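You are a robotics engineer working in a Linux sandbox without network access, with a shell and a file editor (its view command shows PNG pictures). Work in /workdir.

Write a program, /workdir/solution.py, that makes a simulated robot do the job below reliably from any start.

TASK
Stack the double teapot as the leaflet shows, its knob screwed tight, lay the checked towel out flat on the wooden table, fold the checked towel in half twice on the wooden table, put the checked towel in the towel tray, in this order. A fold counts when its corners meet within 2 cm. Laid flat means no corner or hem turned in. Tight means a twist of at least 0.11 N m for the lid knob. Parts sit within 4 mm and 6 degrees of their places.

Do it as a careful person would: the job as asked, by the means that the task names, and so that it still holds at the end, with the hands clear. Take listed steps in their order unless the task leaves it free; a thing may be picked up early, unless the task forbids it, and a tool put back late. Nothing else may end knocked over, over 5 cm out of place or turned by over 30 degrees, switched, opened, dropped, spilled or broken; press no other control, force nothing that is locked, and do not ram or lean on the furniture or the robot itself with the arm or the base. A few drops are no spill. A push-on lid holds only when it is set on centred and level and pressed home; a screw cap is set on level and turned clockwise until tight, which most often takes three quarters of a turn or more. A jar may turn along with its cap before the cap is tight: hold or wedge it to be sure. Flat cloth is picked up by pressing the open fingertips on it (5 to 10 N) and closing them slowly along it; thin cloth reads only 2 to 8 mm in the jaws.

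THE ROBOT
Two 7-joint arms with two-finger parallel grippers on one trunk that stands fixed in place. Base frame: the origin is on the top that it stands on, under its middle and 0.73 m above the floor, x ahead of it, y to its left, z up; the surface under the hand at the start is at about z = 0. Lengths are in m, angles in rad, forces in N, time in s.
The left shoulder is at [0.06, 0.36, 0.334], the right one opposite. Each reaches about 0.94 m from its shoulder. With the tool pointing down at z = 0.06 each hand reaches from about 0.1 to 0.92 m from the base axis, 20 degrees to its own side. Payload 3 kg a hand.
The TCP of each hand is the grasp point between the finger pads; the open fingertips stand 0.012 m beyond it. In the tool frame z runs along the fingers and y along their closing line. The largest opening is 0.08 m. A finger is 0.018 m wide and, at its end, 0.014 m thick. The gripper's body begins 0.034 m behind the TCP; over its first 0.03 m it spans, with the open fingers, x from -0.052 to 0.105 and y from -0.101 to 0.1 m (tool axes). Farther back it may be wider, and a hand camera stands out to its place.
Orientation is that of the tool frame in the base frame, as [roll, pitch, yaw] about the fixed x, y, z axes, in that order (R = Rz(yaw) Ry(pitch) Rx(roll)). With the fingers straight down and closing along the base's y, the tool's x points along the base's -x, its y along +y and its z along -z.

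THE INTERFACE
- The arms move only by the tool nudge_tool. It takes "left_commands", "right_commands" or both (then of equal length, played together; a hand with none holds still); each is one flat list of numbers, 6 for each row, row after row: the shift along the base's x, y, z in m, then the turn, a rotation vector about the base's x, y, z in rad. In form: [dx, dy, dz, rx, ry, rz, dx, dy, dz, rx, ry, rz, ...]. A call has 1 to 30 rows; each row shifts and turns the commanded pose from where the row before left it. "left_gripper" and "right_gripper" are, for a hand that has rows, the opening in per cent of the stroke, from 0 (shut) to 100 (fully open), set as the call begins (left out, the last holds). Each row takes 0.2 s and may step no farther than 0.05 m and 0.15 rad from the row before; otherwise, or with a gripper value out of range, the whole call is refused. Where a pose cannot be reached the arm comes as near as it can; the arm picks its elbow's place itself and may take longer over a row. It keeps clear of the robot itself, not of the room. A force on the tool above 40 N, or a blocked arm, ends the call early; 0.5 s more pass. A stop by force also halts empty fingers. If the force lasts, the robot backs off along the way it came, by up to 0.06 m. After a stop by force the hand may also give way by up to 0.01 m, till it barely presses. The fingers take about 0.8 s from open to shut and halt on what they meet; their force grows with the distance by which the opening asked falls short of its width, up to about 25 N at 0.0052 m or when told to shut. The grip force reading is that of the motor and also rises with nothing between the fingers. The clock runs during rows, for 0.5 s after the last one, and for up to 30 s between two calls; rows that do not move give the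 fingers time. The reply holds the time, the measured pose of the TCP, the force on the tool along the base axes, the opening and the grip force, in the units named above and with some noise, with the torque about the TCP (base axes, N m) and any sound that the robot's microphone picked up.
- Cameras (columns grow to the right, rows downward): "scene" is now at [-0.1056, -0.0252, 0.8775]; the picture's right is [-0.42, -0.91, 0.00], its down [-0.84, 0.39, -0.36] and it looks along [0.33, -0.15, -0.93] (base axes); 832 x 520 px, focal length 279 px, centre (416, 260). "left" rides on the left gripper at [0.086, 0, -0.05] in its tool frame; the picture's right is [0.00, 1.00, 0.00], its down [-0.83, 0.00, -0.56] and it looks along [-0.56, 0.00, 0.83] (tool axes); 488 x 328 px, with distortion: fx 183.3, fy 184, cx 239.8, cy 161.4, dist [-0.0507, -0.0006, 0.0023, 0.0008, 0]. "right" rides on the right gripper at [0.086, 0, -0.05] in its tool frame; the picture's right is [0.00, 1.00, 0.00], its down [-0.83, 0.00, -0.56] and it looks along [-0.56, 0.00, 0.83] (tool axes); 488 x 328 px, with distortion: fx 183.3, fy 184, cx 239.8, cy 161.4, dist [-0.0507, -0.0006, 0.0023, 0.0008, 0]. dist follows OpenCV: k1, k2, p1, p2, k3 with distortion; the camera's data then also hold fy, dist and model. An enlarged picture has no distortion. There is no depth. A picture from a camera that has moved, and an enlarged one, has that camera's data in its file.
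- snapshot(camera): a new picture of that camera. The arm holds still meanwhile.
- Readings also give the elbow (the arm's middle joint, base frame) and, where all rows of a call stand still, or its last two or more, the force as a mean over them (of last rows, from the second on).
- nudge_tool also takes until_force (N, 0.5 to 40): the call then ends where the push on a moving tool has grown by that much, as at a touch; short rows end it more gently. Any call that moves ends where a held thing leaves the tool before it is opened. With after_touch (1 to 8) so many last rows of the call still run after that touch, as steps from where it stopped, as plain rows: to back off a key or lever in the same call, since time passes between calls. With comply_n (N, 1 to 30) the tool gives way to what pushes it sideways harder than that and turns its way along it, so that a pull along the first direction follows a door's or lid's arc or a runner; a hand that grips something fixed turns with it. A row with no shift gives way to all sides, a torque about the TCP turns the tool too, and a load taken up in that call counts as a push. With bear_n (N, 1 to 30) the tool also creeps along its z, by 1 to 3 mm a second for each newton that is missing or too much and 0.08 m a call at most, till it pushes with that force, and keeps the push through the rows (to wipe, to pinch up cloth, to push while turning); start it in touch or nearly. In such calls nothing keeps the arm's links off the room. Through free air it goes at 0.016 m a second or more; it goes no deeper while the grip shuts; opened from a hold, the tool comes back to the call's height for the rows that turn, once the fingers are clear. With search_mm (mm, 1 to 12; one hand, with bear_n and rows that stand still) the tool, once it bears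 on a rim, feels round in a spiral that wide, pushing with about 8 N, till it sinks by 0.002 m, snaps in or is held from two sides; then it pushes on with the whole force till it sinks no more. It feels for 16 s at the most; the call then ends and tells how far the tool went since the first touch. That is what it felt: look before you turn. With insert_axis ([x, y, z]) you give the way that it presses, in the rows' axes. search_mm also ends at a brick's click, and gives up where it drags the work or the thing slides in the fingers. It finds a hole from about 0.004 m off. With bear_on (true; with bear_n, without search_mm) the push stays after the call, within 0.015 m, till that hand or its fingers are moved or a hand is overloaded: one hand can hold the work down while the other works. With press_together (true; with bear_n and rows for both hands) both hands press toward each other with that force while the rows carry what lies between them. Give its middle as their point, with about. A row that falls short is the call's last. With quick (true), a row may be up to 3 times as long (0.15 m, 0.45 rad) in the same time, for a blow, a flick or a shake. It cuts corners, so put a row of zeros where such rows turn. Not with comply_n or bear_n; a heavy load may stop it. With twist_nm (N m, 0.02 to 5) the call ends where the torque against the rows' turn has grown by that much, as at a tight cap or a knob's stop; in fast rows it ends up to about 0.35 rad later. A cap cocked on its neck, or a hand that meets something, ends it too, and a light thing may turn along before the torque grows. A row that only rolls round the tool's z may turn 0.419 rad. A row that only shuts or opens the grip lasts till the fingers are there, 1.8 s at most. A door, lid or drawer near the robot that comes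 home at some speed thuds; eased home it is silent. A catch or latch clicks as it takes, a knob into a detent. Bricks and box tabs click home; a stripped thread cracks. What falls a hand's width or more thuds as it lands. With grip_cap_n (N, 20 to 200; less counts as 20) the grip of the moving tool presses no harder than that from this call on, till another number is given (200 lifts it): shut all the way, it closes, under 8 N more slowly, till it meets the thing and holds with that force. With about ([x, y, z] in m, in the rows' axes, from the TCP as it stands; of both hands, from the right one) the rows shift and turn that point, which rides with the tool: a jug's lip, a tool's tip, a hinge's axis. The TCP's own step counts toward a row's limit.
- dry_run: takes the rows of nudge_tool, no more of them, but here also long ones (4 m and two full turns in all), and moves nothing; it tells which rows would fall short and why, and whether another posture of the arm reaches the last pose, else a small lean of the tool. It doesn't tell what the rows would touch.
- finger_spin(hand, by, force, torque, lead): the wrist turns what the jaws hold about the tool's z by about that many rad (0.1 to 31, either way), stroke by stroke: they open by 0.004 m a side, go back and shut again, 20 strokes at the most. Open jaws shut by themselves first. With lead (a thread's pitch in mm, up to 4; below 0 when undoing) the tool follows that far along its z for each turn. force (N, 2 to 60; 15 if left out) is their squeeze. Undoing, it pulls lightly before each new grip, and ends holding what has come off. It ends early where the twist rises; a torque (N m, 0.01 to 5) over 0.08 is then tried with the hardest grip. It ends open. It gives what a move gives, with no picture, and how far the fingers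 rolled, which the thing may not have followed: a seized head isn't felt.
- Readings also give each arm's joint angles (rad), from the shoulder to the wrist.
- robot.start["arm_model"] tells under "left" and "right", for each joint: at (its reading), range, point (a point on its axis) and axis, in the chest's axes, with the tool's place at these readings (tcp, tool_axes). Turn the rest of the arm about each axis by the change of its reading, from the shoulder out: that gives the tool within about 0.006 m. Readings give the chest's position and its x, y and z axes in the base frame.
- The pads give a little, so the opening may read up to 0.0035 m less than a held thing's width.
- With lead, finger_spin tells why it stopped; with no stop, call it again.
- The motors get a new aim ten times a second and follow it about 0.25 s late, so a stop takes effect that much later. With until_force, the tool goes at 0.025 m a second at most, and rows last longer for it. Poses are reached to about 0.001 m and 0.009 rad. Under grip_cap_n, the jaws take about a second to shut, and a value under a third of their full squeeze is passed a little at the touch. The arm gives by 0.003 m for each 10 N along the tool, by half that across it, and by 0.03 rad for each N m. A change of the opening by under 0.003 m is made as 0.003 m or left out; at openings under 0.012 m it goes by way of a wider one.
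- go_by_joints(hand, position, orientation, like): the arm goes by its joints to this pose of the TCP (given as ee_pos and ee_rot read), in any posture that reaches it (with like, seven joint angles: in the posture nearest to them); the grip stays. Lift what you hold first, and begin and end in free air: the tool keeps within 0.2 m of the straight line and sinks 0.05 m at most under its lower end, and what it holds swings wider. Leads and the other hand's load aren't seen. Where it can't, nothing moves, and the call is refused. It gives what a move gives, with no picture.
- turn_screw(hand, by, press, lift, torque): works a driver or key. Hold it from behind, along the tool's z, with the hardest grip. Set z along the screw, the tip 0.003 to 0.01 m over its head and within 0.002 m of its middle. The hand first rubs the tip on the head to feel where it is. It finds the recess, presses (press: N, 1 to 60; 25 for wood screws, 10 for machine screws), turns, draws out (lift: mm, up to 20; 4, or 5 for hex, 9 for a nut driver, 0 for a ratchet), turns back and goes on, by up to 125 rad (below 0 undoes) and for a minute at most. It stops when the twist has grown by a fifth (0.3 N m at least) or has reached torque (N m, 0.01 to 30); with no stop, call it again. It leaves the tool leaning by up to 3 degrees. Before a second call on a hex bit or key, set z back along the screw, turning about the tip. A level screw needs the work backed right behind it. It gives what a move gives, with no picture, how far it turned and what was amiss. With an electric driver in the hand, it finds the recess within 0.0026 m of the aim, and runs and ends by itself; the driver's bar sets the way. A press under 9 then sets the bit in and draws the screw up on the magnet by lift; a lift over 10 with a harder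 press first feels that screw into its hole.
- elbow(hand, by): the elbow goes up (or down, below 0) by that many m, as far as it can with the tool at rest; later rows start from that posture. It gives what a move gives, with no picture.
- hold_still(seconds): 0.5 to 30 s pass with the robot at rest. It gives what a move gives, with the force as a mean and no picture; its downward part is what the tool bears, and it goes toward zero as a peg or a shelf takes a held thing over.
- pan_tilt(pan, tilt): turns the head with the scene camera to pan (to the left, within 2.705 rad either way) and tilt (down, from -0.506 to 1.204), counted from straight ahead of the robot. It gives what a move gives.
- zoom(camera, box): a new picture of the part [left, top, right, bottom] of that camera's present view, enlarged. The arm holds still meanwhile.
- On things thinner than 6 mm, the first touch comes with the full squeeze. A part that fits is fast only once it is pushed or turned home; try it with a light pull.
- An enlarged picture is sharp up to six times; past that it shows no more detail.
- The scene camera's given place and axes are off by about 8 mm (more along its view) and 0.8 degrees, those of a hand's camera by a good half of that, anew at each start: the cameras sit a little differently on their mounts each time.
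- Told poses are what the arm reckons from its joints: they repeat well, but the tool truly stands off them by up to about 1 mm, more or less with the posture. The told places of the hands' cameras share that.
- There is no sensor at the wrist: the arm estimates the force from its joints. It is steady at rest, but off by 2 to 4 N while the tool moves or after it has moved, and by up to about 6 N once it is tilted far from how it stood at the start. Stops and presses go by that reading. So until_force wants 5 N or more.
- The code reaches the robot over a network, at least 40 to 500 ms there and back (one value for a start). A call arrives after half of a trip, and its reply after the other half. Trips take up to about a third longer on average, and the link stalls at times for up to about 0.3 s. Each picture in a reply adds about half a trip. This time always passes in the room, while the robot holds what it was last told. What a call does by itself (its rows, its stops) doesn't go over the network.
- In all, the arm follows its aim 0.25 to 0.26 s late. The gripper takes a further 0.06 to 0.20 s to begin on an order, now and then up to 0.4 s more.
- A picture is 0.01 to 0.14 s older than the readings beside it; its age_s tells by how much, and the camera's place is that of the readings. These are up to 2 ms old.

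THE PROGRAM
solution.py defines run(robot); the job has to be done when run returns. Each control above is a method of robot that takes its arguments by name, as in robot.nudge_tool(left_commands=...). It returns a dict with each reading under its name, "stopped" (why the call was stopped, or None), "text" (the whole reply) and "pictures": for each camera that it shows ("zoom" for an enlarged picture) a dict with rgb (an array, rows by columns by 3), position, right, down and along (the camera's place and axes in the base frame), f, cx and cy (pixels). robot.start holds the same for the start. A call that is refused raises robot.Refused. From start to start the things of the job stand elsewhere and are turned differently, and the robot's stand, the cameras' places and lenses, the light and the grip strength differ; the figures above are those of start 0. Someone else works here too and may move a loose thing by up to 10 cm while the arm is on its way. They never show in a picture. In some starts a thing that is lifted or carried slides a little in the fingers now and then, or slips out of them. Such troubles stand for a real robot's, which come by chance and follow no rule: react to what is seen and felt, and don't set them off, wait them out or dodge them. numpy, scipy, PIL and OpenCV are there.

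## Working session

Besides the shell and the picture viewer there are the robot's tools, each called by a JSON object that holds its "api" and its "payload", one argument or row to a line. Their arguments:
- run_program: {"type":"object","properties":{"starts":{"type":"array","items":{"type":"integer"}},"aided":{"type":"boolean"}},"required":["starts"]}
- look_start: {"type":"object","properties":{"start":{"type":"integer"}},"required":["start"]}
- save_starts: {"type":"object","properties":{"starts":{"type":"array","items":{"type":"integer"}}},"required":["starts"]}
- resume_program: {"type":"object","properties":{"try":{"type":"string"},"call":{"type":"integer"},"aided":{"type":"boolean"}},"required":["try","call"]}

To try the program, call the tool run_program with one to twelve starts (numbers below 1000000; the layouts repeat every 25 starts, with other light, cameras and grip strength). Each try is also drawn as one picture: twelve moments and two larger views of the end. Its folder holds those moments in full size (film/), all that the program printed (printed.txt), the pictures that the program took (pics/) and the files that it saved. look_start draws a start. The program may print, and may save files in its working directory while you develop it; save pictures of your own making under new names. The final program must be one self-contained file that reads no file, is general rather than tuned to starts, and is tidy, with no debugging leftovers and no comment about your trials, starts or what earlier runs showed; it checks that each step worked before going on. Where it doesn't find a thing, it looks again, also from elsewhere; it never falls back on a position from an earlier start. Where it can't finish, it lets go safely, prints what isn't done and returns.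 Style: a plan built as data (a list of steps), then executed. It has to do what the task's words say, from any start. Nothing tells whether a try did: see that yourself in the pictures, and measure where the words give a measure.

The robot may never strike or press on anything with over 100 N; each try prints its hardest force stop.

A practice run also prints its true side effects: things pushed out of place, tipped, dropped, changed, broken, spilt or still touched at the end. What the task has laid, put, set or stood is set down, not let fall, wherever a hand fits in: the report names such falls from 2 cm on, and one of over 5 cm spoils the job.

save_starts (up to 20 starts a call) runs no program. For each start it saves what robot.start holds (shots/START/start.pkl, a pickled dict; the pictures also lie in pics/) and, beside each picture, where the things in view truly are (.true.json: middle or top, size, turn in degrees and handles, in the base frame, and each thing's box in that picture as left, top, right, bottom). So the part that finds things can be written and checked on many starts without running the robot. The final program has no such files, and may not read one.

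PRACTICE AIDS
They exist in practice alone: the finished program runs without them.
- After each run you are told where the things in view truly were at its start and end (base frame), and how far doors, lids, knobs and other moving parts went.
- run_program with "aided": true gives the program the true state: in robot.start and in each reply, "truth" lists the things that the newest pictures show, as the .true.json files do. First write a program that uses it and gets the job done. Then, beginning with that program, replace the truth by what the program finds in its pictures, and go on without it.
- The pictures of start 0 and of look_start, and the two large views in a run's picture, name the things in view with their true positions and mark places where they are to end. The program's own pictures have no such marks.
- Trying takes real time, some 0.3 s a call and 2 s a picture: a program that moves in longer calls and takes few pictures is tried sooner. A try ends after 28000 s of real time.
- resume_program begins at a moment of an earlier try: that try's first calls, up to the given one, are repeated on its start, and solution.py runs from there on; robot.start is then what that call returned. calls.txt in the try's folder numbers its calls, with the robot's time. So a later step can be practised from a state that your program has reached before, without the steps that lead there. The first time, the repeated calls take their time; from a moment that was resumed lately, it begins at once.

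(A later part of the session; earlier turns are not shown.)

View /workdir/pics/m0.png

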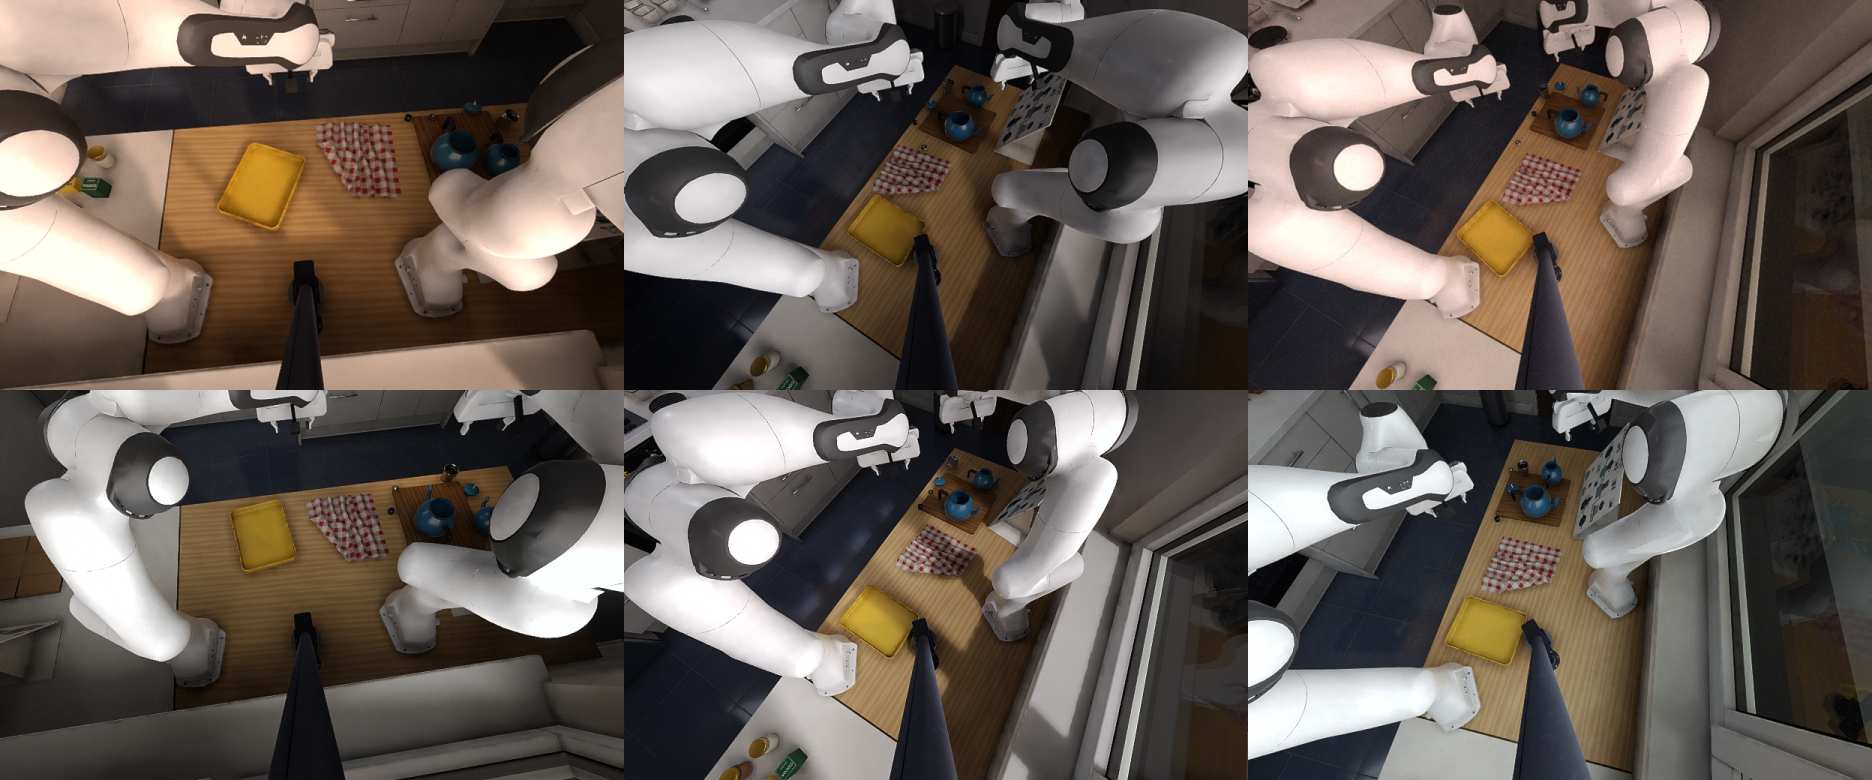

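```bash
cd /workdir; cat runs/007_start9/pics/013_zoom.json | tr -d ' \n' | cut -c1-900; echo; mkdir -p src; cat > src/a_geom.py <<'EOF'
import itertools
from collections import namedtuple

import cv2
import numpy as np
from scipy.optimize import least_squares
from scipy.spatial.transform import Rotation

# ---------------------------------------------------------------- geometry

UP = np.array([0.0, 0.0, 1.0])
Pose = namedtuple("Pose", "p R")
rad = np.radians


class Trouble(Exception):
    """A step did not work out and may be tried again."""


def norm(v):
    return np.linalg.norm(v, axis=-1)


def unit(v):
    v = np.asarray(v, float)
    return v / np.maximum(norm(v), 1e-12)[..., None]


def wrap(angle):
    return (angle + np.pi) % (2 * np.pi) - np.pi


def heading(angle):
    angle = np.asarray(angle, float)
    return np.stack([np.cos(angle), np.sin(angle), 0 * angle], -1)


def bearing(v):
    return np.arctan2(v[..., 1], v[..., 0])


def at_height(p, z):
    return np.array([p[0], p[1], z])


def turn(rotvec):
    return Rotation.from_rotvec(rotvec).as_matrix()


def rotvec(R):
    return Rotation.from_matrix(R).as_rotvec()


def angle_between(a, b):
    return np.arctan2(norm(np.cross(a, b)), np.dot(a, b))


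def swing(a, b):
    """The least rotation that takes direction a to direction b."""
    return turn(unit(np.cross(a, b)) * angle_between(a, b))


def tool_rot(yaw, pointing=-UP):
    """Tool axes with the camera side toward yaw, leaned so that the fingers point as given."""
    c, s = np.cos(yaw), np.sin(yaw)
    return swing(-UP, pointing) @ np.array([[c, s, 0], [s, -c, 0], [0, 0, -1.0]])


def tool_yaw(R):
    return bearing(swing(R[:, 2], -UP) @ R[:, 0])


def compose(a, b):
    return Pose(a.p + a.R @ b.p, a.R @ b.R)


def inverse(a):
    return Pose(-a.R.T @ a.p, a.R.T)


def shifted(pose, by):
    return Pose(pose.p + by, pose.R)


def carry(pose, points):
    return pose.p + np.asarray(points) @ pose.R.T


EOF
cat > src/b_arm.py <<'EOF'
# ---------------------------------------------------------------- arms

UPPER_ARM, FOREARM, WRIST_BACK, WRIST_SIDE = 0.3266, 0.3928, 0.207, 0.088
STROKE = 0.08


class Rig:
    """The robot with its latest readings."""

    def __init__(self, robot):
        self.robot = robot
        self.state = dict(robot.start)
        self.left, self.right = Arm(self, "left", rad(135)), Arm(self, "right", rad(225))

    def call(self, control, **arguments):
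        reply = getattr(self.robot, control)(**arguments)
        self.state.update(reply)
        return reply

    def play(self, rows, gap=None, **options):
        """Plays rows, given by arm. Tells whether a stop that was asked for ended them."""
        count = len(next(iter(rows.values())))
        for part in np.array_split(np.arange(count), (count + 29) // 30):
            arguments = dict(options)
            for arm, own in rows.items():
                arguments[arm.name + "_commands"] = np.asarray(own, float)[part].ravel().tolist()
                if gap is not None:
                    arguments[arm.name + "_gripper"] = float(np.clip(100 * gap / STROKE, 0, 100))
            stopped = self.call("nudge_tool", **arguments)["stopped"]
            if stopped and ("as was asked" in stopped or "by the amount" in stopped):
                return True
            if stopped:
                raise Trouble(stopped)
        return False

    def follow(self, paths, speed=0.22, **options):
        """Moves arms together through their poses, easing in and out at each."""
        rows = {arm: [] for arm in paths}
        last = {arm: arm.pose for arm in paths}
        for goals in zip(*paths.values()):
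            legs = {arm: arm.leg(last[arm], goal) for arm, goal in zip(paths, goals)}
            for arm, own in paced(legs, speed).items():
                rows[arm] += own
            last = dict(zip(paths, goals))
        return self.play(rows, **options)


def row_between(a, b):
    return np.r_[b.p - a.p, rotvec(b.R @ a.R.T)]


def paced(legs, speed):
    """Rows for legs (functions from 0..1 to poses) that start and end slowly."""
    effort = 0.0
    for leg in legs.values():
        poses = [leg(u) for u in np.linspace(0, 1, 9)]
        steps = np.array([row_between(a, b) for a, b in zip(poses, poses[1:])])
        effort = max(effort, 8 * norm(steps[:, :3]).max() / (0.2 * speed), 8 * norm(steps[:, 3:]).max() / 0.14)
    for count in itertools.count(1):
        shares = np.minimum(0.5 * np.minimum(np.arange(1, count + 1), np.arange(count, 0, -1)), 1.0)
        if shares.sum() >= effort:
            break
    marks = np.r_[0, np.cumsum(shares) / shares.sum()]
    poses = {arm: [leg(u) for u in marks] for arm, leg in legs.items()}
    return {arm: [row_between(a, b) for a, b in zip(own, own[1:])] for arm, own in poses.items()}


class Arm:
    def __init__(self, rig, name, middle_yaw):
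        self.rig, self.name, self.middle_yaw = rig, name, middle_yaw
        self.shoulder = np.array(rig.state["chest position"]) + rig.state["arm_model"][name]["point"][0]
        self.mount = np.zeros(6)

    def reading(self, key):
        return np.array(self.rig.state[self.name + "_" + key], float)

    @property
    def pose(self):
        return Pose(self.reading("ee_pos"), Rotation.from_euler("xyz", self.reading("ee_rot")).as_matrix())

    @property
    def gap(self):
        return float(self.reading("finger_gap"))

    def azimuth(self, p):
        return bearing(p - self.shoulder)

    def radius(self, p):
        return norm((p - self.shoulder)[:2])

    def roll(self, pose):
        """How far the last joint stands from the middle of its range."""
        return wrap(tool_yaw(pose.R) - self.azimuth(pose.p) - self.middle_yaw)

    def joints(self, pose):
        """Elbow and wrist for a pose, and how far the wrist is from the shoulder."""
        outward = unit(np.cross(pose.R[:, 2], heading(self.azimuth(pose.p) - np.pi / 2))) * -1
        wrist = pose.p - WRIST_BACK * pose.R[:, 2] - WRIST_SIDE * outward
        span, along = norm(wrist - self.shoulder), unit(wrist - self.shoulder)
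        run = min((UPPER_ARM ** 2 - FOREARM ** 2 + span ** 2) / (2 * span), UPPER_ARM)
        rise = np.sqrt(max(UPPER_ARM ** 2 - run ** 2, 0))
        return self.shoulder + run * along + rise * unit(UP - along[2] * along), wrist, span

    def reaches(self, pose):
        return 0.225 < self.joints(pose)[2] < 0.712 and abs(self.roll(pose)) < rad(152)

    def leg(self, a, b):
        """The way between two poses: straight if short, else round the shoulder."""
        start, sweep = self.azimuth(a.p), wrap(self.azimuth(b.p) - self.azimuth(a.p))
        yaw, spin = tool_yaw(a.R), sweep + self.roll(b) - self.roll(a)
        near = min(self.radius(a.p), self.radius(b.p))
        curved = self.radius((a.p + b.p) / 2) < min(near, 0.36) - 0.01

        def pose_at(u):
            p = a.p + u * (b.p - a.p)
            if curved:
                reach = self.radius(a.p) + u * (self.radius(b.p) - self.radius(a.p))
                p = at_height(self.shoulder + reach * heading(start + u * sweep), p[2])
            return Pose(p, tool_rot(yaw + u * spin, unit((1 - u) * a.R[:, 2] + u * b.R[:, 2])))

        return pose_at

    def go(self, *poses, **options):
        return self.rig.follow({self: poses}, **options)

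    def nudge(self, by, count=1, spin=0.0, rest=0, **options):
        rows = [np.r_[np.asarray(by) / count, UP * spin / count]] * count + [np.zeros(6)] * rest
        return self.rig.play({self: rows}, **options)

    def set_gap(self, gap):
        self.nudge(0 * UP, gap=gap)
        return self.gap


EOF
cat > src/c_view.py <<'EOF'
# ---------------------------------------------------------------- cameras

HAND_CAMERA = Pose(np.array([0.086, 0.0, -0.05]), np.array([[0, -0.8275, -0.5615], [1, 0, 0], [0, -0.5615, 0.8275]]))


def hand_pixels(tool, points):
    """Where points fall in the plain picture of a hand camera."""
    local = carry(inverse(compose(tool, HAND_CAMERA)), points)
    xy = local[:, :2] / np.maximum(local[:, 2:], 1e-3)
    return 183.6 * xy * (1 - 0.05 * np.minimum((xy ** 2).sum(1, keepdims=True), 3)) + [240, 162]


def zoom(arm, points):
    """An enlarged picture of the points by the arm's camera."""
    pixels = np.clip(hand_pixels(arm.pose, points), 0, [488, 328])
    middle, size = (pixels.min(0) + pixels.max(0)) / 2, np.ptp(pixels, axis=0)
    half = np.array([244, 164]) * np.clip(max(size / [488, 328]), 1 / 6, 1)
    middle = np.clip(middle, half, [488, 328] - half)
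    box = [int(round(v)) for v in np.r_[middle - half, middle + half]]
    return arm.rig.call("zoom", camera=arm.name, box=box)["pictures"]["zoom"]


EOF
cat > dev/x_gather.py <<'EOF'
import pickle
def ball(c,r): return np.asarray(c)+r*np.vstack([np.eye(3),-np.eye(3),unit(np.array(list(itertools.product((1,-1),repeat=3))))])
def run(robot):
    rig=Rig(robot); R,L=rig.right,rig.left; T={}; data=[]
    def note():
        for t in rig.state.get('truth') or []: T[t['name']]=t
    def shot(tag,pts):
        P=zoom(R,pts); note(); data.append((tag,R.pose,P,{t['name']:t for t in rig.state.get('truth') or []}))
    note()
    wide=Pose(R.shoulder*[1,1,0]+0.5*heading(rad(15))+0.47*UP,tool_rot(rad(205),unit(-UP-0.2*heading(rad(15)))))
    park=Pose(np.array([0.46,0.36,0.38]),tool_rot(rad(180)))
    rig.follow({R:[Pose(at_height(R.pose.p,0.42),R.pose.R),wide],L:[Pose(at_height(L.pose.p,0.38),L.pose.R),park]})
    P=rig.call('zoom',camera='right',box=[0,0,488,328])['pictures']['zoom']; note(); data.append(('wide',R.pose,P,dict(T)))
    K=np.array(T['enamel kettle']['centre']); sy=rad(T['wooden table']['yaw']-90); s=heading(sy); t=heading(sy-np.pi/2)
    C=at_height(K+0.05*t+0.07*s,0)
    top=Pose(C+0.44*UP-0.03*s,tool_rot(sy+np.pi,unit(-UP-0.2*s)))
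    while not R.reaches(top): top=shifted(top,-0.01*heading(R.azimuth(top.p)))
    R.go(top)
    for a in (-1,1):
        for b in (-1,1):
            c=C+0.17*a*t+0.11*b*s; shot('tile',[c+0.185*i*t+0.125*j*s for i in(1,-1) for j in (1,-1)])
    shot('all',[C+0.4*i*t+0.26*j*s for i in(1,-1) for j in (1,-1)])
    if 'teapot leaflet' in T:
        c=np.array(T['teapot leaflet']['centre']); shot('leaflet',[c+0.22*i*t+j for i in (1,-1) for j in (0.1*s-0.13*UP,0.13*UP)])
    K=np.array(T['enamel kettle']['centre']); az=R.azimuth(K)
    for yaw,z,fw,side in ((225,0.30,0.06,0),(135,0.20,0.0,0.03),(90,0.27,0.03,-0.03),(225,0.17,0.0,-0.02),(315,0.22,0.04,0.02),(360,0.2,-0.01,0)):
        Rr=tool_rot(az+rad(yaw)); R.go(Pose(at_height(K,z)-fw*Rr[:,0]+side*Rr[:,1],Rr)); shot('cal',ball(at_height(K,0.11),0.052))
    R.go(Pose(at_height(K,0.2),tool_rot(az+rad(200))))
    for n,r in (('enamel teapot',0.075),('tea strainer',0.05),('teapot lid',0.045),('lid knob',0.03),('knob collar',0.03)):
        if n not in T: print('no',n); continue
        for side in (1,-1):
            X=np.array(T[n]['centre']); Rr=tool_rot(R.azimuth(X)+np.pi+0.3*side); p=Pose(at_height(X,0.165)-0.03*Rr[:,0]-0.055*side*Rr[:,1],Rr)
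            while not R.reaches(p): p=shifted(p,-0.01*heading(R.azimuth(p.p)))
            R.go(p); shot(n,ball(X,r))
    X=np.array(T['checked towel']['centre']); R.go(Pose(at_height(R.pose.p,0.25),R.pose.R),Pose(at_height(X,0.42)+0.02*s,tool_rot(sy+np.pi,unit(-UP-0.2*s))))
    shot('towel',[X+0.24*i*t+0.22*j*s for i in(1,-1) for j in (1,-1)])
    X=np.array(T['towel tray'].get('centre',T['towel tray'].get('top'))); shot('tray',ball(X,0.17))
    P=rig.call('snapshot',camera='scene')['pictures']['scene']; note(); data.append(('scene',R.pose,P,dict(T)))
    R.set_gap(0); print(R.reading('finger_force'))
    pickle.dump(data,open('data.pkl','wb'))
EOF
cat > mk <<'EOF'
#!/bin/bash
# mk [extra]: build solution.py from src (and an experiment)
cd /workdir; cat src/[a-y]_*.py ${1:-src/z_plan.py} > solution.py; python -m py_compile solution.py
EOF
chmod +x mk; ./mk dev/x_gather.py; python - <<'EOF'
import sys; sys.path[:0]=['/workdir','/workdir/dev']
from solution import *; from truth import start
class Rb: pass
for s in (0,2,12):
    r=Rb(); r.start=start(s); g=Rig(r)
    for a in (g.left,g.right): print(a.joints(a.pose), np.array(r.start['arm_model'][a.name]['point'])[[3,4]]+r.start['chest position'], a.roll(a.pose), a.reading('joint angles')[6])
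EOF
```

```text
{"position":[0.4268,-0.3144,0.3538],"right":[-0.3416,0.9399,-0.002],"down":[0.7775,0.2837,0.5612],"along":[0.5279,0.1902,-0.8277],"f":445.9,"cx":245.2,"cy":279.4,"age_s":0.053}

(array([0.19204161, 0.27917473, 0.62173195]), array([0.51808255, 0.0800925 , 0.53032397]), np.float64(0.5714715650011517)) [[0.1943 0.2827 0.6217]
 [0.5184 0.0804 0.5306]] 1.3385079076936455 0.564
(array([-0.1349934 , -0.32793224,  0.59410755]), array([ 0.24618691, -0.39101045,  0.52329406]), np.float64(0.26722507550674307)) [[-0.1409 -0.3756  0.5912]
 [ 0.245  -0.4025  0.5233]] -0.6193697176759354 -0.04
(array([0.13360126, 0.29621024, 0.64553912]), array([0.41818522, 0.04956308, 0.5338745 ]), np.float64(0.514487646370319)) [[0.1347 0.297  0.6455]
 [0.4186 0.0497 0.5337]] 1.495867747767834 0.716
(array([ 0.04307087, -0.30902656,  0.65595318]), array([ 0.16465375, -0.67511136,  0.58184946]), np.float64(0.41445881969403003)) [[ 0.0236 -0.3158  0.6554]
 [ 0.1601 -0.6766  0.5816]] 0.46503394447998225 -1.196
(array([0.18856899, 0.27509816, 0.62202973]), array([0.501608  , 0.06854033, 0.50527239]), np.float64(0.5561966279101941)) [[0.1904 0.2783 0.6222]
 [0.502  0.0697 0.5055]] 1.3685085343951666 0.593
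(array([ 0.22863059, -0.35987845,  0.61373822]), array([ 0.60608641, -0.35960654,  0.50502358]), np.float64(0.5723064060092479)) [[ 0.2288 -0.3596  0.6137]
 [ 0.6064 -0.3594  0.5055]] -0.784750394338241 0.0
```

{"api": "run_program", "payload": {
  "starts": [25,26,27,28,29,30,31,32,33,34,35,36],
  "aided": true
}}

```text
start 25: the program crashed; ended at 58 s after 47 calls; force stops 0; side effects: none; picture: runs/020_start25/film.png
truly, at the start (base frame, m): enamel kettle middle [0.559, -0.315, 0.06], turned 45.0 degrees; enamel teapot middle [0.643, -0.446, 0.05], turned 45.0 degrees; tea strainer middle [0.757, -0.478, 0.028], turned 127.0 degrees; teapot lid middle [0.852, -0.378, 0.02], turned 0.0 degrees; knob collar middle [0.612, -0.112, 0.004], turned 166.0 degrees; lid knob middle [0.751, -0.333, 0.02], turned -158.0 degrees; checked towel middle [0.356, -0.076, 0.01], its own corners [[0.54, -0.034, 0.001], [0.321, 0.109, 0.019], [0.355, -0.083, 0.014], [0.387, -0.279, 0.002]], 59% lying open; wooden table top [0.265, -0.251, 0.0], turned 135.0 degrees; towel tray top [0.182, 0.142, 0.004], turned 123.0 degrees; teapot leaflet middle [0.471, -0.629, 0.133], turned 139.0 degrees; drying board middle [0.622, -0.339, 0.005], turned 135.0 degrees
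truly, at the end (base frame, m): enamel kettle middle [0.559, -0.315, 0.06], turned 45.0 degrees; enamel teapot middle [0.643, -0.446, 0.05], turned 45.0 degrees; tea strainer middle [0.757, -0.478, 0.028], turned 127.0 degrees; teapot lid middle [0.852, -0.378, 0.02], turned 0.0 degrees; knob collar middle [0.612, -0.112, 0.004], turned 166.0 degrees; lid knob middle [0.751, -0.333, 0.02], turned -158.0 degrees; checked towel middle [0.356, -0.076, 0.01], its own corners [[0.54, -0.034, 0.001], [0.321, 0.109, 0.019], [0.355, -0.083, 0.014], [0.387, -0.279, 0.002]], 59% lying open; wooden table top [0.265, -0.251, 0.0], turned 135.0 degrees; towel tray top [0.182, 0.142, 0.004], turned 123.0 degrees
16.2
Traceback (most recent call last):
  File "solution.py", line 284, in run
    pickle.dump(data,open('data.pkl','wb'))
    ~~~~~~~~~~~^^^^^^^^^^^^^^^^^^^^^^^^^^^^
_pickle.PicklingError: Can't pickle <class '<run_path>.Pose'>: import of module '<run_path>' failed

start 26: the program crashed; ended at 56 s after 47 calls; force stops 0; side effects: none; picture: runs/020_start26/film.png
truly, at the start (base frame, m): enamel kettle middle [0.594, -0.351, 0.06], turned 45.0 degrees; enamel teapot middle [0.713, -0.506, 0.05], turned -25.0 degrees; tea strainer middle [0.798, -0.398, 0.038], turned -105.0 degrees; teapot lid middle [0.673, -0.174, 0.03], turned -22.0 degrees; knob collar middle [0.882, -0.442, 0.004], turned 75.0 degrees; lid knob middle [0.779, -0.221, 0.01], turned 25.0 degrees; checked towel middle [0.381, -0.181, 0.01], its own corners [[0.566, -0.15, 0.001], [0.346, 0.016, 0.001], [0.379, -0.189, 0.013], [0.4, -0.386, 0.002]], 60% lying open; wooden table top [0.301, -0.286, 0.0], turned 135.0 degrees; towel tray top [0.246, 0.097, 0.004],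 turned 139.0 degrees; teapot leaflet middle [0.485, -0.632, 0.133], turned 126.0 degrees; drying board middle [0.658, -0.375, 0.005], turned 135.0 degrees
truly, at the end (base frame, m): enamel kettle middle [0.594, -0.351, 0.06], turned 45.0 degrees; enamel teapot middle [0.713, -0.506, 0.05], turned -25.0 degrees; tea strainer middle [0.798, -0.398, 0.038], turned -105.0 degrees; teapot lid middle [0.673, -0.174, 0.03], turned -22.0 degrees; lid knob middle [0.779, -0.221, 0.01], turned 25.0 degrees; checked towel middle [0.381, -0.181, 0.01], its own corners [[0.566, -0.15, 0.001], [0.346, 0.016, 0.001], [0.379, -0.189, 0.013], [0.4, -0.386, 0.002]], 60% lying open; wooden table top [0.301, -0.286, 0.0], turned 135.0 degrees; towel tray top [0.246, 0.097, 0.004], turned 139.0 degrees
22.7
Traceback (most recent call last):
  File "solution.py", line 284, in run
    pickle.dump(data,open('data.pkl','wb'))
    ~~~~~~~~~~~^^^^^^^^^^^^^^^^^^^^^^^^^^^^
_pickle.PicklingError: Can't pickle <class '<run_path>.Pose'>: import of module '<run_path>' failed

start 27: the program crashed; ended at 58 s after 46 calls; force stops 0; side effects: none; picture: runs/020_start27/film.png
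truly, at the start (base frame, m): enamel kettle middle [0.396, -0.524, 0.06], turned 0.0 degrees; enamel teapot middle [0.365, -0.676, 0.05], turned 0.0 degrees; tea strainer middle [0.519, -0.755, 0.032], turned 6.0 degrees; teapot lid middle [0.598, -0.668, 0.026], turned 81.0 degrees; knob collar middle [0.569, -0.51, 0.014], turned -161.0 degrees; lid knob middle [0.58, -0.424, 0.01], turned 43.0 degrees; checked towel middle [0.437, -0.214, 0.01], its own corners [[0.56, -0.355, 0.001], [0.588, -0.083, 0.001], [0.429, -0.217, 0.013], [0.272, -0.336, 0.002]], 59% lying open; wooden table top [0.21, -0.265, 0.0], turned 90.0 degrees; towel tray top [0.352, 0.113, 0.004], turned 65.0 degrees; drying board middle [0.425, -0.586, 0.005], turned 90.0 degrees
truly, at the end (base frame, m): enamel kettle middle [0.396, -0.524, 0.06], turned 0.0 degrees; enamel teapot middle [0.365, -0.676, 0.05], turned 0.0 degrees; tea strainer middle [0.519, -0.755, 0.032], turned 6.0 degrees; teapot lid middle [0.598, -0.668, 0.026], turned 81.0 degrees; knob collar middle [0.569, -0.51, 0.014], turned -161.0 degrees; lid knob middle [0.58, -0.424, 0.01], turned 43.0 degrees; checked towel middle [0.437, -0.214, 0.01], its own corners [[0.56, -0.355, 0.001], [0.588, -0.083, 0.001], [0.429, -0.217, 0.013], [0.272, -0.336, 0.002]], 59% lying open; wooden table top [0.21, -0.265, 0.0], turned 90.0 degrees; towel tray top [0.352, 0.113, 0.004], turned 65.0 degrees
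22.1
Traceback (most recent call last):
  File "solution.py", line 284, in run
    pickle.dump(data,open('data.pkl','wb'))
    ~~~~~~~~~~~^^^^^^^^^^^^^^^^^^^^^^^^^^^^
_pickle.PicklingError: Can't pickle <class '<run_path>.Pose'>: import of module '<run_path>' failed

start 28: the program crashed; ended at 56 s after 47 calls; force stops 0; side effects: none; picture: runs/020_start28/film.png
truly, at the start (base frame, m): enamel kettle middle [0.605, -0.349, 0.06], turned 44.0 degrees; enamel teapot middle [0.751, -0.553, 0.04], turned -140.0 degrees; tea strainer middle [0.862, -0.429, 0.028], turned 155.0 degrees; teapot lid middle [0.804, -0.262, 0.026], turned -2.0 degrees; lid knob middle [0.54, -0.245, 0.01], turned -37.0 degrees; checked towel middle [0.377, -0.12, 0.01], its own corners [[0.563, -0.093, 0.001], [0.346, 0.078, 0.001], [0.375, -0.127, 0.012], [0.392, -0.325, 0.002]], 60% lying open; wooden table top [0.301, -0.286, 0.0], turned 135.0 degrees; towel tray top [0.204, 0.082, 0.004], turned 136.0 degrees; teapot leaflet middle [0.462, -0.656, 0.133], turned 127.0 degrees; towel tray middle [0.204, 0.082, 0.015], turned 136.0 degrees
truly, at the end (base frame, m): enamel kettle middle [0.605, -0.349, 0.06], turned 44.0 degrees; enamel teapot middle [0.751, -0.553, 0.04], turned -140.0 degrees; tea strainer middle [0.862, -0.429, 0.028], turned 155.0 degrees; teapot lid middle [0.804, -0.262, 0.026], turned -2.0 degrees; knob collar middle [0.852, -0.325, 0.011], turned -171.0 degrees; lid knob middle [0.54, -0.245, 0.01], turned -37.0 degrees; checked towel middle [0.377, -0.12, 0.01], its own corners [[0.563, -0.093, 0.001], [0.346, 0.078, 0.001], [0.375, -0.127, 0.012], [0.392, -0.325, 0.002]], 60% lying open; wooden table top [0.301, -0.286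, 0.0], turned 135.0 degrees; towel tray top [0.204, 0.082, 0.004], turned 136.0 degrees
29.7
Traceback (most recent call last):
  File "solution.py", line 284, in run
    pickle.dump(data,open('data.pkl','wb'))
    ~~~~~~~~~~~^^^^^^^^^^^^^^^^^^^^^^^^^^^^
_pickle.PicklingError: Can't pickle <class '<run_path>.Pose'>: import of module '<run_path>' failed

start 29: the program crashed; ended at 70 s after 47 calls; force stops 0; side effects: none; picture: runs/020_start29/film.png
truly, at the start (base frame, m): enamel kettle middle [0.577, -0.32, 0.06], turned 46.0 degrees; enamel teapot middle [0.664, -0.449, 0.05], turned 46.0 degrees; tea strainer middle [0.853, -0.41, 0.026], turned 29.0 degrees; teapot lid middle [0.734, -0.272, 0.03], turned 136.0 degrees; knob collar middle [0.445, -0.237, 0.004], turned 134.0 degrees; lid knob middle [0.782, -0.232, 0.01], turned -175.0 degrees; checked towel middle [0.381, -0.027, 0.01], its own corners [[0.568, -0.008, 0.001], [0.358, 0.173, 0.001], [0.378, -0.034, 0.013], [0.386, -0.232, 0.002]], 60% lying open; wooden table top [0.265, -0.251, 0.0], turned 135.0 degrees; towel tray top [0.193, 0.149, 0.004], turned 146.0 degrees; teapot leaflet middle [0.469, -0.655, 0.133], turned 119.0 degrees; drying board middle [0.641, -0.342, 0.005], turned 136.0 degrees
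truly, at the end (base frame, m): enamel kettle middle [0.577, -0.32, 0.06], turned 46.0 degrees; enamel teapot middle [0.664, -0.449, 0.05], turned 46.0 degrees; tea strainer middle [0.853, -0.41, 0.026], turned 29.0 degrees; teapot lid middle [0.734, -0.272, 0.03], turned 136.0 degrees; knob collar middle [0.445, -0.237, 0.004], turned 134.0 degrees; lid knob middle [0.782, -0.232, 0.01], turned -175.0 degrees; checked towel middle [0.381, -0.027, 0.01], its own corners [[0.568, -0.008, 0.001], [0.358, 0.173, 0.001], [0.378, -0.034, 0.013], [0.386, -0.232, 0.002]], 60% lying open; wooden table top [0.265, -0.251, 0.0], turned 135.0 degrees; towel tray top [0.193, 0.149, 0.004], turned 146.0 degrees
26.5
Traceback (most recent call last):
  File "solution.py", line 284, in run
    pickle.dump(data,open('data.pkl','wb'))
    ~~~~~~~~~~~^^^^^^^^^^^^^^^^^^^^^^^^^^^^
_pickle.PicklingError: Can't pickle <class '<run_path>.Pose'>: import of module '<run_path>' failed

start 30: the program crashed; ended at 72 s after 47 calls; force stops 0; side effects: none; picture: runs/020_start30/film.png
truly, at the start (base frame, m): enamel kettle middle [0.559, -0.315, 0.06], turned 45.0 degrees; enamel teapot middle [0.733, -0.476, 0.045], turned 49.0 degrees; tea strainer middle [0.85, -0.352, 0.032], turned -153.0 degrees; teapot lid middle [0.762, -0.23, 0.026], turned 89.0 degrees; knob collar middle [0.516, -0.124, 0.004], turned 52.0 degrees; lid knob middle [0.677, -0.117, 0.01], turned -78.0 degrees; checked towel middle [0.387, -0.03, 0.01], its own corners [[0.573, -0.005, 0.001], [0.36, 0.169, 0.001], [0.385, -0.038, 0.012], [0.399, -0.235, 0.002]], 60% lying open; wooden table top [0.265, -0.251, 0.0], turned 135.0 degrees; towel tray top [0.156, 0.129, 0.004],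 turned 133.0 degrees; drying board middle [0.622, -0.339, 0.005], turned 135.0 degrees; teapot leaflet middle [0.49, -0.661, 0.133], turned 138.0 degrees
truly, at the end (base frame, m): enamel kettle middle [0.559, -0.315, 0.06], turned 45.0 degrees; enamel teapot middle [0.733, -0.476, 0.045], turned 49.0 degrees; tea strainer middle [0.85, -0.352, 0.032], turned -153.0 degrees; teapot lid middle [0.762, -0.23, 0.026], turned 89.0 degrees; knob collar middle [0.516, -0.124, 0.004], turned 52.0 degrees; lid knob middle [0.677, -0.117, 0.01], turned -78.0 degrees; checked towel middle [0.387, -0.03, 0.01], its own corners [[0.573, -0.005, 0.001], [0.36, 0.169, 0.001], [0.385, -0.038, 0.012], [0.399, -0.235, 0.002]], 60% lying open; wooden table top [0.265, -0.251, 0.0], turned 135.0 degrees; towel tray top [0.156, 0.129, 0.004], turned 133.0 degrees
22.7
Traceback (most recent call last):
  File "solution.py", line 284, in run
    pickle.dump(data,open('data.pkl','wb'))
    ~~~~~~~~~~~^^^^^^^^^^^^^^^^^^^^^^^^^^^^
_pickle.PicklingError: Can't pickle <class '<run_path>.Pose'>: import of module '<run_path>' failed

start 31: the program crashed; ended at 71 s after 47 calls; force stops 0; side effects: none; picture: runs/020_start31/film.png
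truly, at the start (base frame, m): enamel kettle middle [0.559, -0.315, 0.06], turned 45.0 degrees; enamel teapot middle [0.746, -0.462, 0.045], turned 141.0 degrees; tea strainer middle [0.779, -0.324, 0.038], turned -160.0 degrees; teapot lid middle [0.716, -0.271, 0.03], turned 135.0 degrees; knob collar middle [0.638, -0.092, 0.004], turned 46.0 degrees; lid knob middle [0.743, -0.208, 0.01], turned -8.0 degrees; checked towel middle [0.325, -0.135, 0.01], its own corners [[0.512, -0.127, 0.001], [0.317, 0.065, 0.001], [0.323, -0.143, 0.013], [0.317, -0.34, 0.002]], 60% lying open; wooden table top [0.265, -0.251, 0.0], turned 135.0 degrees; towel tray top [0.171, 0.154, 0.004], turned 120.0 degrees; teapot leaflet middle [0.456, -0.608, 0.133], turned 137.0 degrees; drying board middle [0.622, -0.339, 0.005], turned 135.0 degrees
truly, at the end (base frame, m): enamel kettle middle [0.559, -0.315, 0.06], turned 45.0 degrees; enamel teapot middle [0.746, -0.462, 0.045], turned 141.0 degrees; tea strainer middle [0.779, -0.324, 0.038], turned -160.0 degrees; teapot lid middle [0.716, -0.271, 0.03], turned 135.0 degrees; knob collar middle [0.638, -0.092, 0.004], turned 46.0 degrees; lid knob middle [0.743, -0.208, 0.01], turned -8.0 degrees; checked towel middle [0.325, -0.135, 0.01], its own corners [[0.512, -0.127, 0.001], [0.317, 0.065, 0.001], [0.323, -0.143, 0.013], [0.317, -0.34, 0.002]], 60% lying open; wooden table top [0.265, -0.251, 0.0], turned 135.0 degrees; towel tray top [0.171, 0.154, 0.004], turned 120.0 degrees
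28.8
Traceback (most recent call last):
  File "solution.py", line 284, in run
    pickle.dump(data,open('data.pkl','wb'))
    ~~~~~~~~~~~^^^^^^^^^^^^^^^^^^^^^^^^^^^^
_pickle.PicklingError: Can't pickle <class '<run_path>.Pose'>: import of module '<run_path>' failed

start 32: the program crashed; ended at 55 s after 47 calls; force stops 0; side effects: none; picture: runs/020_start32/film.png
truly, at the start (base frame, m): enamel kettle middle [0.559, -0.315, 0.06], turned 45.0 degrees; enamel teapot middle [0.687, -0.496, 0.048], turned -45.0 degrees; tea strainer middle [0.789, -0.452, 0.028], turned -60.0 degrees; teapot lid middle [0.733, -0.237, 0.03], turned 41.0 degrees; knob collar middle [0.534, -0.108, 0.004], turned -45.0 degrees; lid knob middle [0.559, -0.172, 0.01], turned 62.0 degrees; checked towel middle [0.38, -0.057, 0.01], its own corners [[0.567, -0.04, 0.001], [0.365, 0.138, 0.014], [0.378, -0.066, 0.013], [0.383, -0.262, 0.002]], 60% lying open; wooden table top [0.265, -0.251, 0.0], turned 135.0 degrees; towel tray top [0.191, 0.112, 0.004], turned 135.0 degrees; teapot leaflet middle [0.475, -0.657, 0.133], turned 127.0 degrees; drying board middle [0.622, -0.339, 0.005], turned 135.0 degrees
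truly, at the end (base frame, m): enamel kettle middle [0.559, -0.315, 0.06], turned 45.0 degrees; enamel teapot middle [0.687, -0.496, 0.048], turned -45.0 degrees; tea strainer middle [0.789, -0.452, 0.028], turned -60.0 degrees; teapot lid middle [0.733, -0.237, 0.03], turned 41.0 degrees; knob collar middle [0.534, -0.108, 0.004], turned -45.0 degrees; lid knob middle [0.559, -0.172, 0.01], turned 62.0 degrees; checked towel middle [0.38, -0.057, 0.01], its own corners [[0.567, -0.04, 0.001], [0.365, 0.138, 0.014], [0.378, -0.066, 0.013], [0.383, -0.262, 0.002]], 60% lying open; wooden table top [0.265, -0.251, 0.0], turned 135.0 degrees; towel tray top [0.191, 0.112, 0.004], turned 135.0 degrees
31.6
Traceback (most recent call last):
  File "solution.py", line 284, in run
    pickle.dump(data,open('data.pkl','wb'))
    ~~~~~~~~~~~^^^^^^^^^^^^^^^^^^^^^^^^^^^^
_pickle.PicklingError: Can't pickle <class '<run_path>.Pose'>: import of module '<run_path>' failed

start 33: the program crashed; ended at 60 s after 47 calls; force stops 0; side effects: none; picture: runs/020_start33/film.png
truly, at the start (base frame, m): enamel kettle middle [0.559, -0.315, 0.06], turned 45.0 degrees; enamel teapot middle [0.643, -0.446, 0.05], turned 45.0 degrees; tea strainer middle [0.796, -0.44, 0.028], turned -114.0 degrees; teapot lid middle [0.777, -0.231, 0.021], turned -125.0 degrees; knob collar middle [0.536, -0.085, 0.005], turned 112.0 degrees; lid knob middle [0.751, -0.489, 0.01], turned 125.0 degrees; checked towel middle [0.393, -0.059, 0.01], its own corners [[0.577, -0.021, 0.001], [0.353, 0.137, 0.001], [0.391, -0.066, 0.012], [0.418, -0.262, 0.002]], 59% lying open; wooden table top [0.265, -0.251, 0.0], turned 135.0 degrees; towel tray top [0.192, 0.142, 0.004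], turned 139.0 degrees; teapot leaflet middle [0.46, -0.613, 0.133], turned 139.0 degrees; drying board middle [0.622, -0.339, 0.005], turned 135.0 degrees
truly, at the end (base frame, m): enamel kettle middle [0.559, -0.315, 0.06], turned 45.0 degrees; enamel teapot middle [0.643, -0.446, 0.05], turned 45.0 degrees; tea strainer middle [0.796, -0.44, 0.028], turned -114.0 degrees; teapot lid middle [0.777, -0.231, 0.021], turned -125.0 degrees; knob collar middle [0.536, -0.085, 0.005], turned 112.0 degrees; lid knob middle [0.751, -0.489, 0.01], turned 125.0 degrees; checked towel middle [0.393, -0.059, 0.01], its own corners [[0.577, -0.021, 0.001], [0.353, 0.137, 0.001], [0.391, -0.066, 0.012], [0.418, -0.262, 0.002]], 59% lying open; wooden table top [0.265, -0.251, 0.0], turned 135.0 degrees; towel tray top [0.192, 0.142, 0.004], turned 139.0 degrees
27.1
Traceback (most recent call last):
  File "solution.py", line 284, in run
    pickle.dump(data,open('data.pkl','wb'))
    ~~~~~~~~~~~^^^^^^^^^^^^^^^^^^^^^^^^^^^^
_pickle.PicklingError: Can't pickle <class '<run_path>.Pose'>: import of module '<run_path>' failed

start 34: the program crashed; ended at 58 s after 47 calls; force stops 0; side effects: none; picture: runs/020_start34/film.png
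truly, at the start (base frame, m): enamel kettle middle [0.523, -0.28, 0.06], turned 45.0 degrees; enamel teapot middle [0.608, -0.411, 0.05], turned 45.0 degrees; tea strainer middle [0.743, -0.435, 0.028], turned 123.0 degrees; teapot lid middle [0.653, -0.172, 0.03], turned -129.0 degrees; knob collar middle [0.801, -0.359, 0.004], turned 76.0 degrees; lid knob middle [0.719, -0.314, 0.02], turned 67.0 degrees; checked towel middle [0.354, -0.063, 0.01], its own corners [[0.539, -0.028, 0.001], [0.317, 0.134, 0.001], [0.353, -0.07, 0.013], [0.375, -0.267, 0.002]], 59% lying open; wooden table top [0.23, -0.216, 0.0], turned 135.0 degrees; towel tray top [0.164, 0.176, 0.004], turned 123.0 degrees; teapot leaflet middle [0.409, -0.563, 0.133], turned 140.0 degrees; drying board middle [0.587, -0.304, 0.005], turned 135.0 degrees
truly, at the end (base frame, m): enamel kettle middle [0.523, -0.28, 0.06], turned 45.0 degrees; enamel teapot middle [0.608, -0.411, 0.05], turned 45.0 degrees; tea strainer middle [0.743, -0.435, 0.028], turned 123.0 degrees; teapot lid middle [0.653, -0.172, 0.03], turned -129.0 degrees; knob collar middle [0.801, -0.359, 0.004], turned 76.0 degrees; lid knob middle [0.719, -0.314, 0.02], turned 67.0 degrees; checked towel middle [0.354, -0.063, 0.01], its own corners [[0.539, -0.028, 0.001], [0.317, 0.134, 0.001], [0.353, -0.07, 0.013], [0.375, -0.267, 0.002]], 59% lying open; wooden table top [0.23, -0.216, 0.0], turned 135.0 degrees; towel tray top [0.164, 0.176, 0.004], turned 123.0 degrees
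29.8
Traceback (most recent call last):
  File "solution.py", line 284, in run
    pickle.dump(data,open('data.pkl','wb'))
    ~~~~~~~~~~~^^^^^^^^^^^^^^^^^^^^^^^^^^^^
_pickle.PicklingError: Can't pickle <class '<run_path>.Pose'>: import of module '<run_path>' failed

start 35: the program crashed; ended at 66 s after 47 calls; force stops 0; side effects: none; picture: runs/020_start35/film.png
truly, at the start (base frame, m): enamel kettle middle [0.372, -0.518, 0.06], turned 0.0 degrees; enamel teapot middle [0.339, -0.67, 0.05], turned 0.0 degrees; tea strainer middle [0.419, -0.772, 0.028], turned -91.0 degrees; teapot lid middle [0.502, -0.679, 0.03], turned 175.0 degrees; knob collar middle [0.549, -0.342, 0.004], turned -88.0 degrees; lid knob middle [0.525, -0.57, 0.02], turned -174.0 degrees; checked towel middle [0.348, -0.243, 0.01], its own corners [[0.512, -0.335, 0.001], [0.447, -0.069, 0.001], [0.344, -0.247, 0.013], [0.234, -0.414, 0.002]], 60% lying open; wooden table top [0.21, -0.265, 0.0], turned 90.0 degrees; towel tray top [0.362, 0.058, 0.004], turned 86.0 degrees; drying board middle [0.4, -0.58, 0.005], turned 90.0 degrees; towel tray middle [0.362, 0.058, 0.015], turned 86.0 degrees; teapot leaflet middle [0.109, -0.71, 0.133], turned 86.0 degrees
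truly, at the end (base frame, m): enamel kettle middle [0.372, -0.518, 0.06], turned 0.0 degrees; enamel teapot middle [0.339, -0.67, 0.05], turned 0.0 degrees; tea strainer middle [0.419, -0.772, 0.028], turned -91.0 degrees; teapot lid middle [0.502, -0.679, 0.03], turned 175.0 degrees; knob collar middle [0.549, -0.342, 0.004], turned -88.0 degrees; lid knob middle [0.525, -0.57, 0.02], turned -174.0 degrees; checked towel middle [0.348, -0.243, 0.01], its own corners [[0.512, -0.335, 0.001], [0.447, -0.069, 0.001], [0.344, -0.247, 0.013], [0.234, -0.414, 0.002]], 60% lying open; wooden table top [0.21, -0.265, 0.0], turned 90.0 degrees; towel tray top [0.362, 0.058, 0.004], turned 86.0 degrees
22.9
Traceback (most recent call last):
  File "solution.py", line 284, in run
    pickle.dump(data,open('data.pkl','wb'))
    ~~~~~~~~~~~^^^^^^^^^^^^^^^^^^^^^^^^^^^^
_pickle.PicklingError: Can't pickle <class '<run_path>.Pose'>: import of module '<run_path>' failed

start 36: the program crashed; ended at 57 s after 47 calls; force stops 0; side effects: none; picture: runs/020_start36/film.png
truly, at the start (base frame, m): enamel kettle middle [0.559, -0.315, 0.06], turned 45.0 degrees; enamel teapot middle [0.717, -0.501, 0.045], turned 59.0 degrees; tea strainer middle [0.799, -0.324, 0.038], turned -46.0 degrees; teapot lid middle [0.716, -0.271, 0.03], turned 135.0 degrees; knob collar middle [0.582, -0.104, 0.004], turned -157.0 degrees; lid knob middle [0.644, -0.086, 0.01], turned -67.0 degrees; checked towel middle [0.327, -0.099, 0.01], its own corners [[0.514, -0.084, 0.001], [0.316, 0.094, 0.016], [0.325, -0.108, 0.012], [0.328, -0.304, 0.002]], 60% lying open; wooden table top [0.265, -0.251, 0.0], turned 135.0 degrees; towel tray top [0.195, 0.131, 0.004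], turned 128.0 degrees; teapot leaflet middle [0.407, -0.591, 0.133], turned 136.0 degrees; drying board middle [0.622, -0.339, 0.005], turned 135.0 degrees
truly, at the end (base frame, m): enamel kettle middle [0.559, -0.315, 0.06], turned 45.0 degrees; enamel teapot middle [0.717, -0.501, 0.045], turned 59.0 degrees; tea strainer middle [0.799, -0.324, 0.038], turned -46.0 degrees; teapot lid middle [0.716, -0.271, 0.03], turned 135.0 degrees; knob collar middle [0.582, -0.104, 0.004], turned -157.0 degrees; lid knob middle [0.644, -0.086, 0.01], turned -67.0 degrees; checked towel middle [0.327, -0.099, 0.01], its own corners [[0.514, -0.084, 0.001], [0.316, 0.094, 0.016], [0.325, -0.108, 0.012], [0.328, -0.304, 0.002]], 60% lying open; wooden table top [0.265, -0.251, 0.0], turned 135.0 degrees; towel tray top [0.195, 0.131, 0.004], turned 128.0 degrees
17.8
Traceback (most recent call last):
  File "solution.py", line 284, in run
    pickle.dump(data,open('data.pkl','wb'))
    ~~~~~~~~~~~^^^^^^^^^^^^^^^^^^^^^^^^^^^^
_pickle.PicklingError: Can't pickle <class '<run_path>.Pose'>: import of module '<run_path>' failed
```

```bash
cd /workdir; ls runs/020_start25/pics | tr '\n' ' ' | cut -c1-700
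cat > dev/x_tq.py <<'EOF'
def run(robot):
    rig=Rig(robot) if 'arm_model' in robot.start else None
    if rig is None:
        robot.start['arm_model']={'left':{'point':[[0.06,0.36,0]]},'right':{'point':[[0.06,-0.36,0]]}}; robot.start['chest position']=[0,0,0.334]; rig=Rig(robot)
    R,L=rig.right,rig.left; rig.call('hold_still',seconds=0.5); T={}
    def look():
        zoom(L,R.pose.p+np.array([[0.04,0.04,0.03],[-0.04,-0.04,-0.06]]))
        for t in rig.state.get('truth') or []: T[t['name']]=t
        return f"k {T['lid knob']['yaw']:.0f} l {T['teapot lid']['yaw']:.0f} t{T['teapot lid']['tilt']} rel {(T['lid knob']['yaw']-T['teapot lid']['yaw'])%360:.0f}"
    R.set_gap(0.045); R.go(Pose(at_height(R.pose.p,0.27),R.pose.R)); print(look()); K=np.array(T['lid knob']['centre'])
    Rr=tool_rot(rad(330))
    R.go(Pose(at_height(K,0.27),Rr),Pose(at_height(K,0.234),Rr),speed=0.08); R.set_gap(0)
    X=np.array([0.56,-0.17,0.30]); a=heading(L.azimuth(X)); Rl=np.stack([-UP,np.cross(a,-UP),a],1)
    print(robot.go_by_joints(hand='left',position=list(X-0.14*a-0.036*UP),orientation=list(Rotation.from_matrix(Rl).as_euler('xyz')))['text'][:0]); rig.call('hold_still',seconds=0.5)
    R.go(Pose(at_height(K,0.30),Rr),Pose(X,Rr),speed=0.12)
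    L.nudge(X-0.036*UP-L.pose.p,count=8,rest=1); print(L.set_gap(0),L.reading('wrist_force'),R.reading('wrist_force')); print(look())
    for tn in (0.06,0.08,0.1,0.12,0.14,0.16,0.18,0.2,0.23,0.26):
        q=R.reading('joint angles')[6]; s=R.nudge(0*UP,count=16,spin=-0.6,twist_nm=tn); print(tn,s,round(R.reading('joint angles')[6]-q,2),look(),[x for x in rig.state['text'].split('\n') if 'heard' in x])
        R.set_gap(0.032); R.set_gap(0)
EOF
./mk dev/x_tq.py
```

```text
000_left.json 000_left.png 000_right.json 000_right.png 000_scene.json 000_scene.png 002_zoom.json 002_zoom.png 005_zoom.json 005_zoom.png 006_zoom.json 006_zoom.png 007_zoom.json 007_zoom.png 008_zoom.json 008_zoom.png 009_zoom.json 009_zoom.png 010_zoom.json 010_zoom.png 012_zoom.json 012_zoom.png 015_zoom.json 015_zoom.png 017_zoom.json 017_zoom.png 020_zoom.json 020_zoom.png 022_zoom.json 022_zoom.png 025_zoom.json 025_zoom.png 029_zoom.json 029_zoom.png 031_zoom.json 031_zoom.png 033_zoom.json 033_zoom.png 036_zoom.json 036_zoom.png 038_zoom.json 038_zoom.png 041_zoom.json 041_zoom.png 043_zoom.json 043_zoom.png 045_zoom.json 045_zoom.png 048_zoom.json 048_zoom.png 050_zoom.json 050_zoo
```

{"api": "resume_program", "payload": {
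  "try": "017_start0",
  "call": 168,
  "aided": true
}}

```text
start 0: the program crashed; ended at 198 s after 8 calls; force stops 0; side effects: tea knob is still touched; picture: runs/021_start0/film.png
truly, at the start (base frame, m): enamel kettle middle [0.559, -0.315, 0.06], turned 45.0 degrees; enamel teapot middle [0.643, -0.446, 0.05], turned 45.0 degrees; tea strainer middle [0.757, -0.478, 0.028], turned 127.0 degrees; teapot lid middle [0.852, -0.378, 0.02], turned 0.0 degrees; knob collar middle [0.612, -0.112, 0.004], turned 166.0 degrees; lid knob middle [0.751, -0.333, 0.02], turned -158.0 degrees; checked towel middle [0.356, -0.076, 0.01], its own corners [[0.54, -0.034, 0.001], [0.321, 0.109, 0.019], [0.355, -0.083, 0.014], [0.387, -0.279, 0.002]], 59% lying open; wooden table top [0.265, -0.251, 0.0], turned 135.0 degrees; towel tray top [0.182, 0.142, 0.004], turned 123.0 degrees; teapot leaflet middle [0.471, -0.629, 0.133], turned 139.0 degrees; drying board middle [0.622, -0.339, 0.005], turned 135.0 degrees
truly, at the end (base frame, m): enamel kettle middle [0.559, -0.315, 0.06], turned 45.0 degrees; enamel teapot middle [0.562, -0.313, 0.142], turned 45.0 degrees; tea strainer middle [0.559, -0.314, 0.167], turned 125.0 degrees; teapot lid middle [0.558, -0.313, 0.207], turned -38.0 degrees; knob collar middle [0.558, -0.313, 0.213], turned 134.0 degrees; lid knob middle [0.558, -0.313, 0.227], turned 170.0 degrees; checked towel middle [0.356, -0.076, 0.01], its own corners [[0.54, -0.034, 0.001], [0.321, 0.109, 0.019], [0.355, -0.083, 0.014], [0.387, -0.279, 0.002]], 59% lying open; wooden table top [0.265, -0.251, 0.0], turned 135.0 degrees; towel tray top [0.182, 0.142, 0.004], turned 123.0 degrees; drying board middle [0.623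, -0.339, 0.005], turned 135.0 degrees; teapot leaflet middle [0.471, -0.629, 0.133], turned 139.0 degrees; towel tray middle [0.182, 0.142, 0.015], turned 123.0 degrees
k 170 l -38 t0 rel 208
<frozen runpy>:88: UserWarning: Gimbal lock detected. Setting third angle to zero since it is not possible to uniquely determine all angles.
Traceback (most recent call last):
  File "solution.py", line 258, in run
    print(robot.go_by_joints(hand='left',position=list(X-0.14*a-0.036*UP),orientation=list(Rotation.from_matrix(Rl).as_euler('xyz')))['text'][:0]); rig.call('hold_still',seconds=0.5)
          ~~~~~~~~~~~~~~~~~~^^^^^^^^^^^^^^^^^^^^^^^^^^^^^^^^^^^^^^^^^^^^^^^^^^^^^^^^^^^^^^^^^^^^^^^^^^^^^^^^^^^^^^^^^^^^^^^^^^^^^^^^^
Refused: it found no way there; nothing moved
```

```bash
cd /workdir; python - <<'EOF'
s=open('dev/x_tq.py').read()
i=s.index("    X=np.array([0.56"); j=s.index("    R.go(Pose(at_height(K,0.30)")
s=s[:i]+"""    X=np.array([0.58,-0.19,0.30]); a=heading(L.azimuth(X)); Rl=tool_rot(L.azimuth(X)+np.pi,unit(a-0.12*UP))
    L.go(Pose(X-0.14*a-0.036*UP,Rl)); print(L.pose.p,L.pose.R[:,2],L.reading('joint angles'))
"""+s[j:]
open('dev/x_tq.py','w').write(s)
EOF
./mk dev/x_tq.py
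```

```text
(no output)
```

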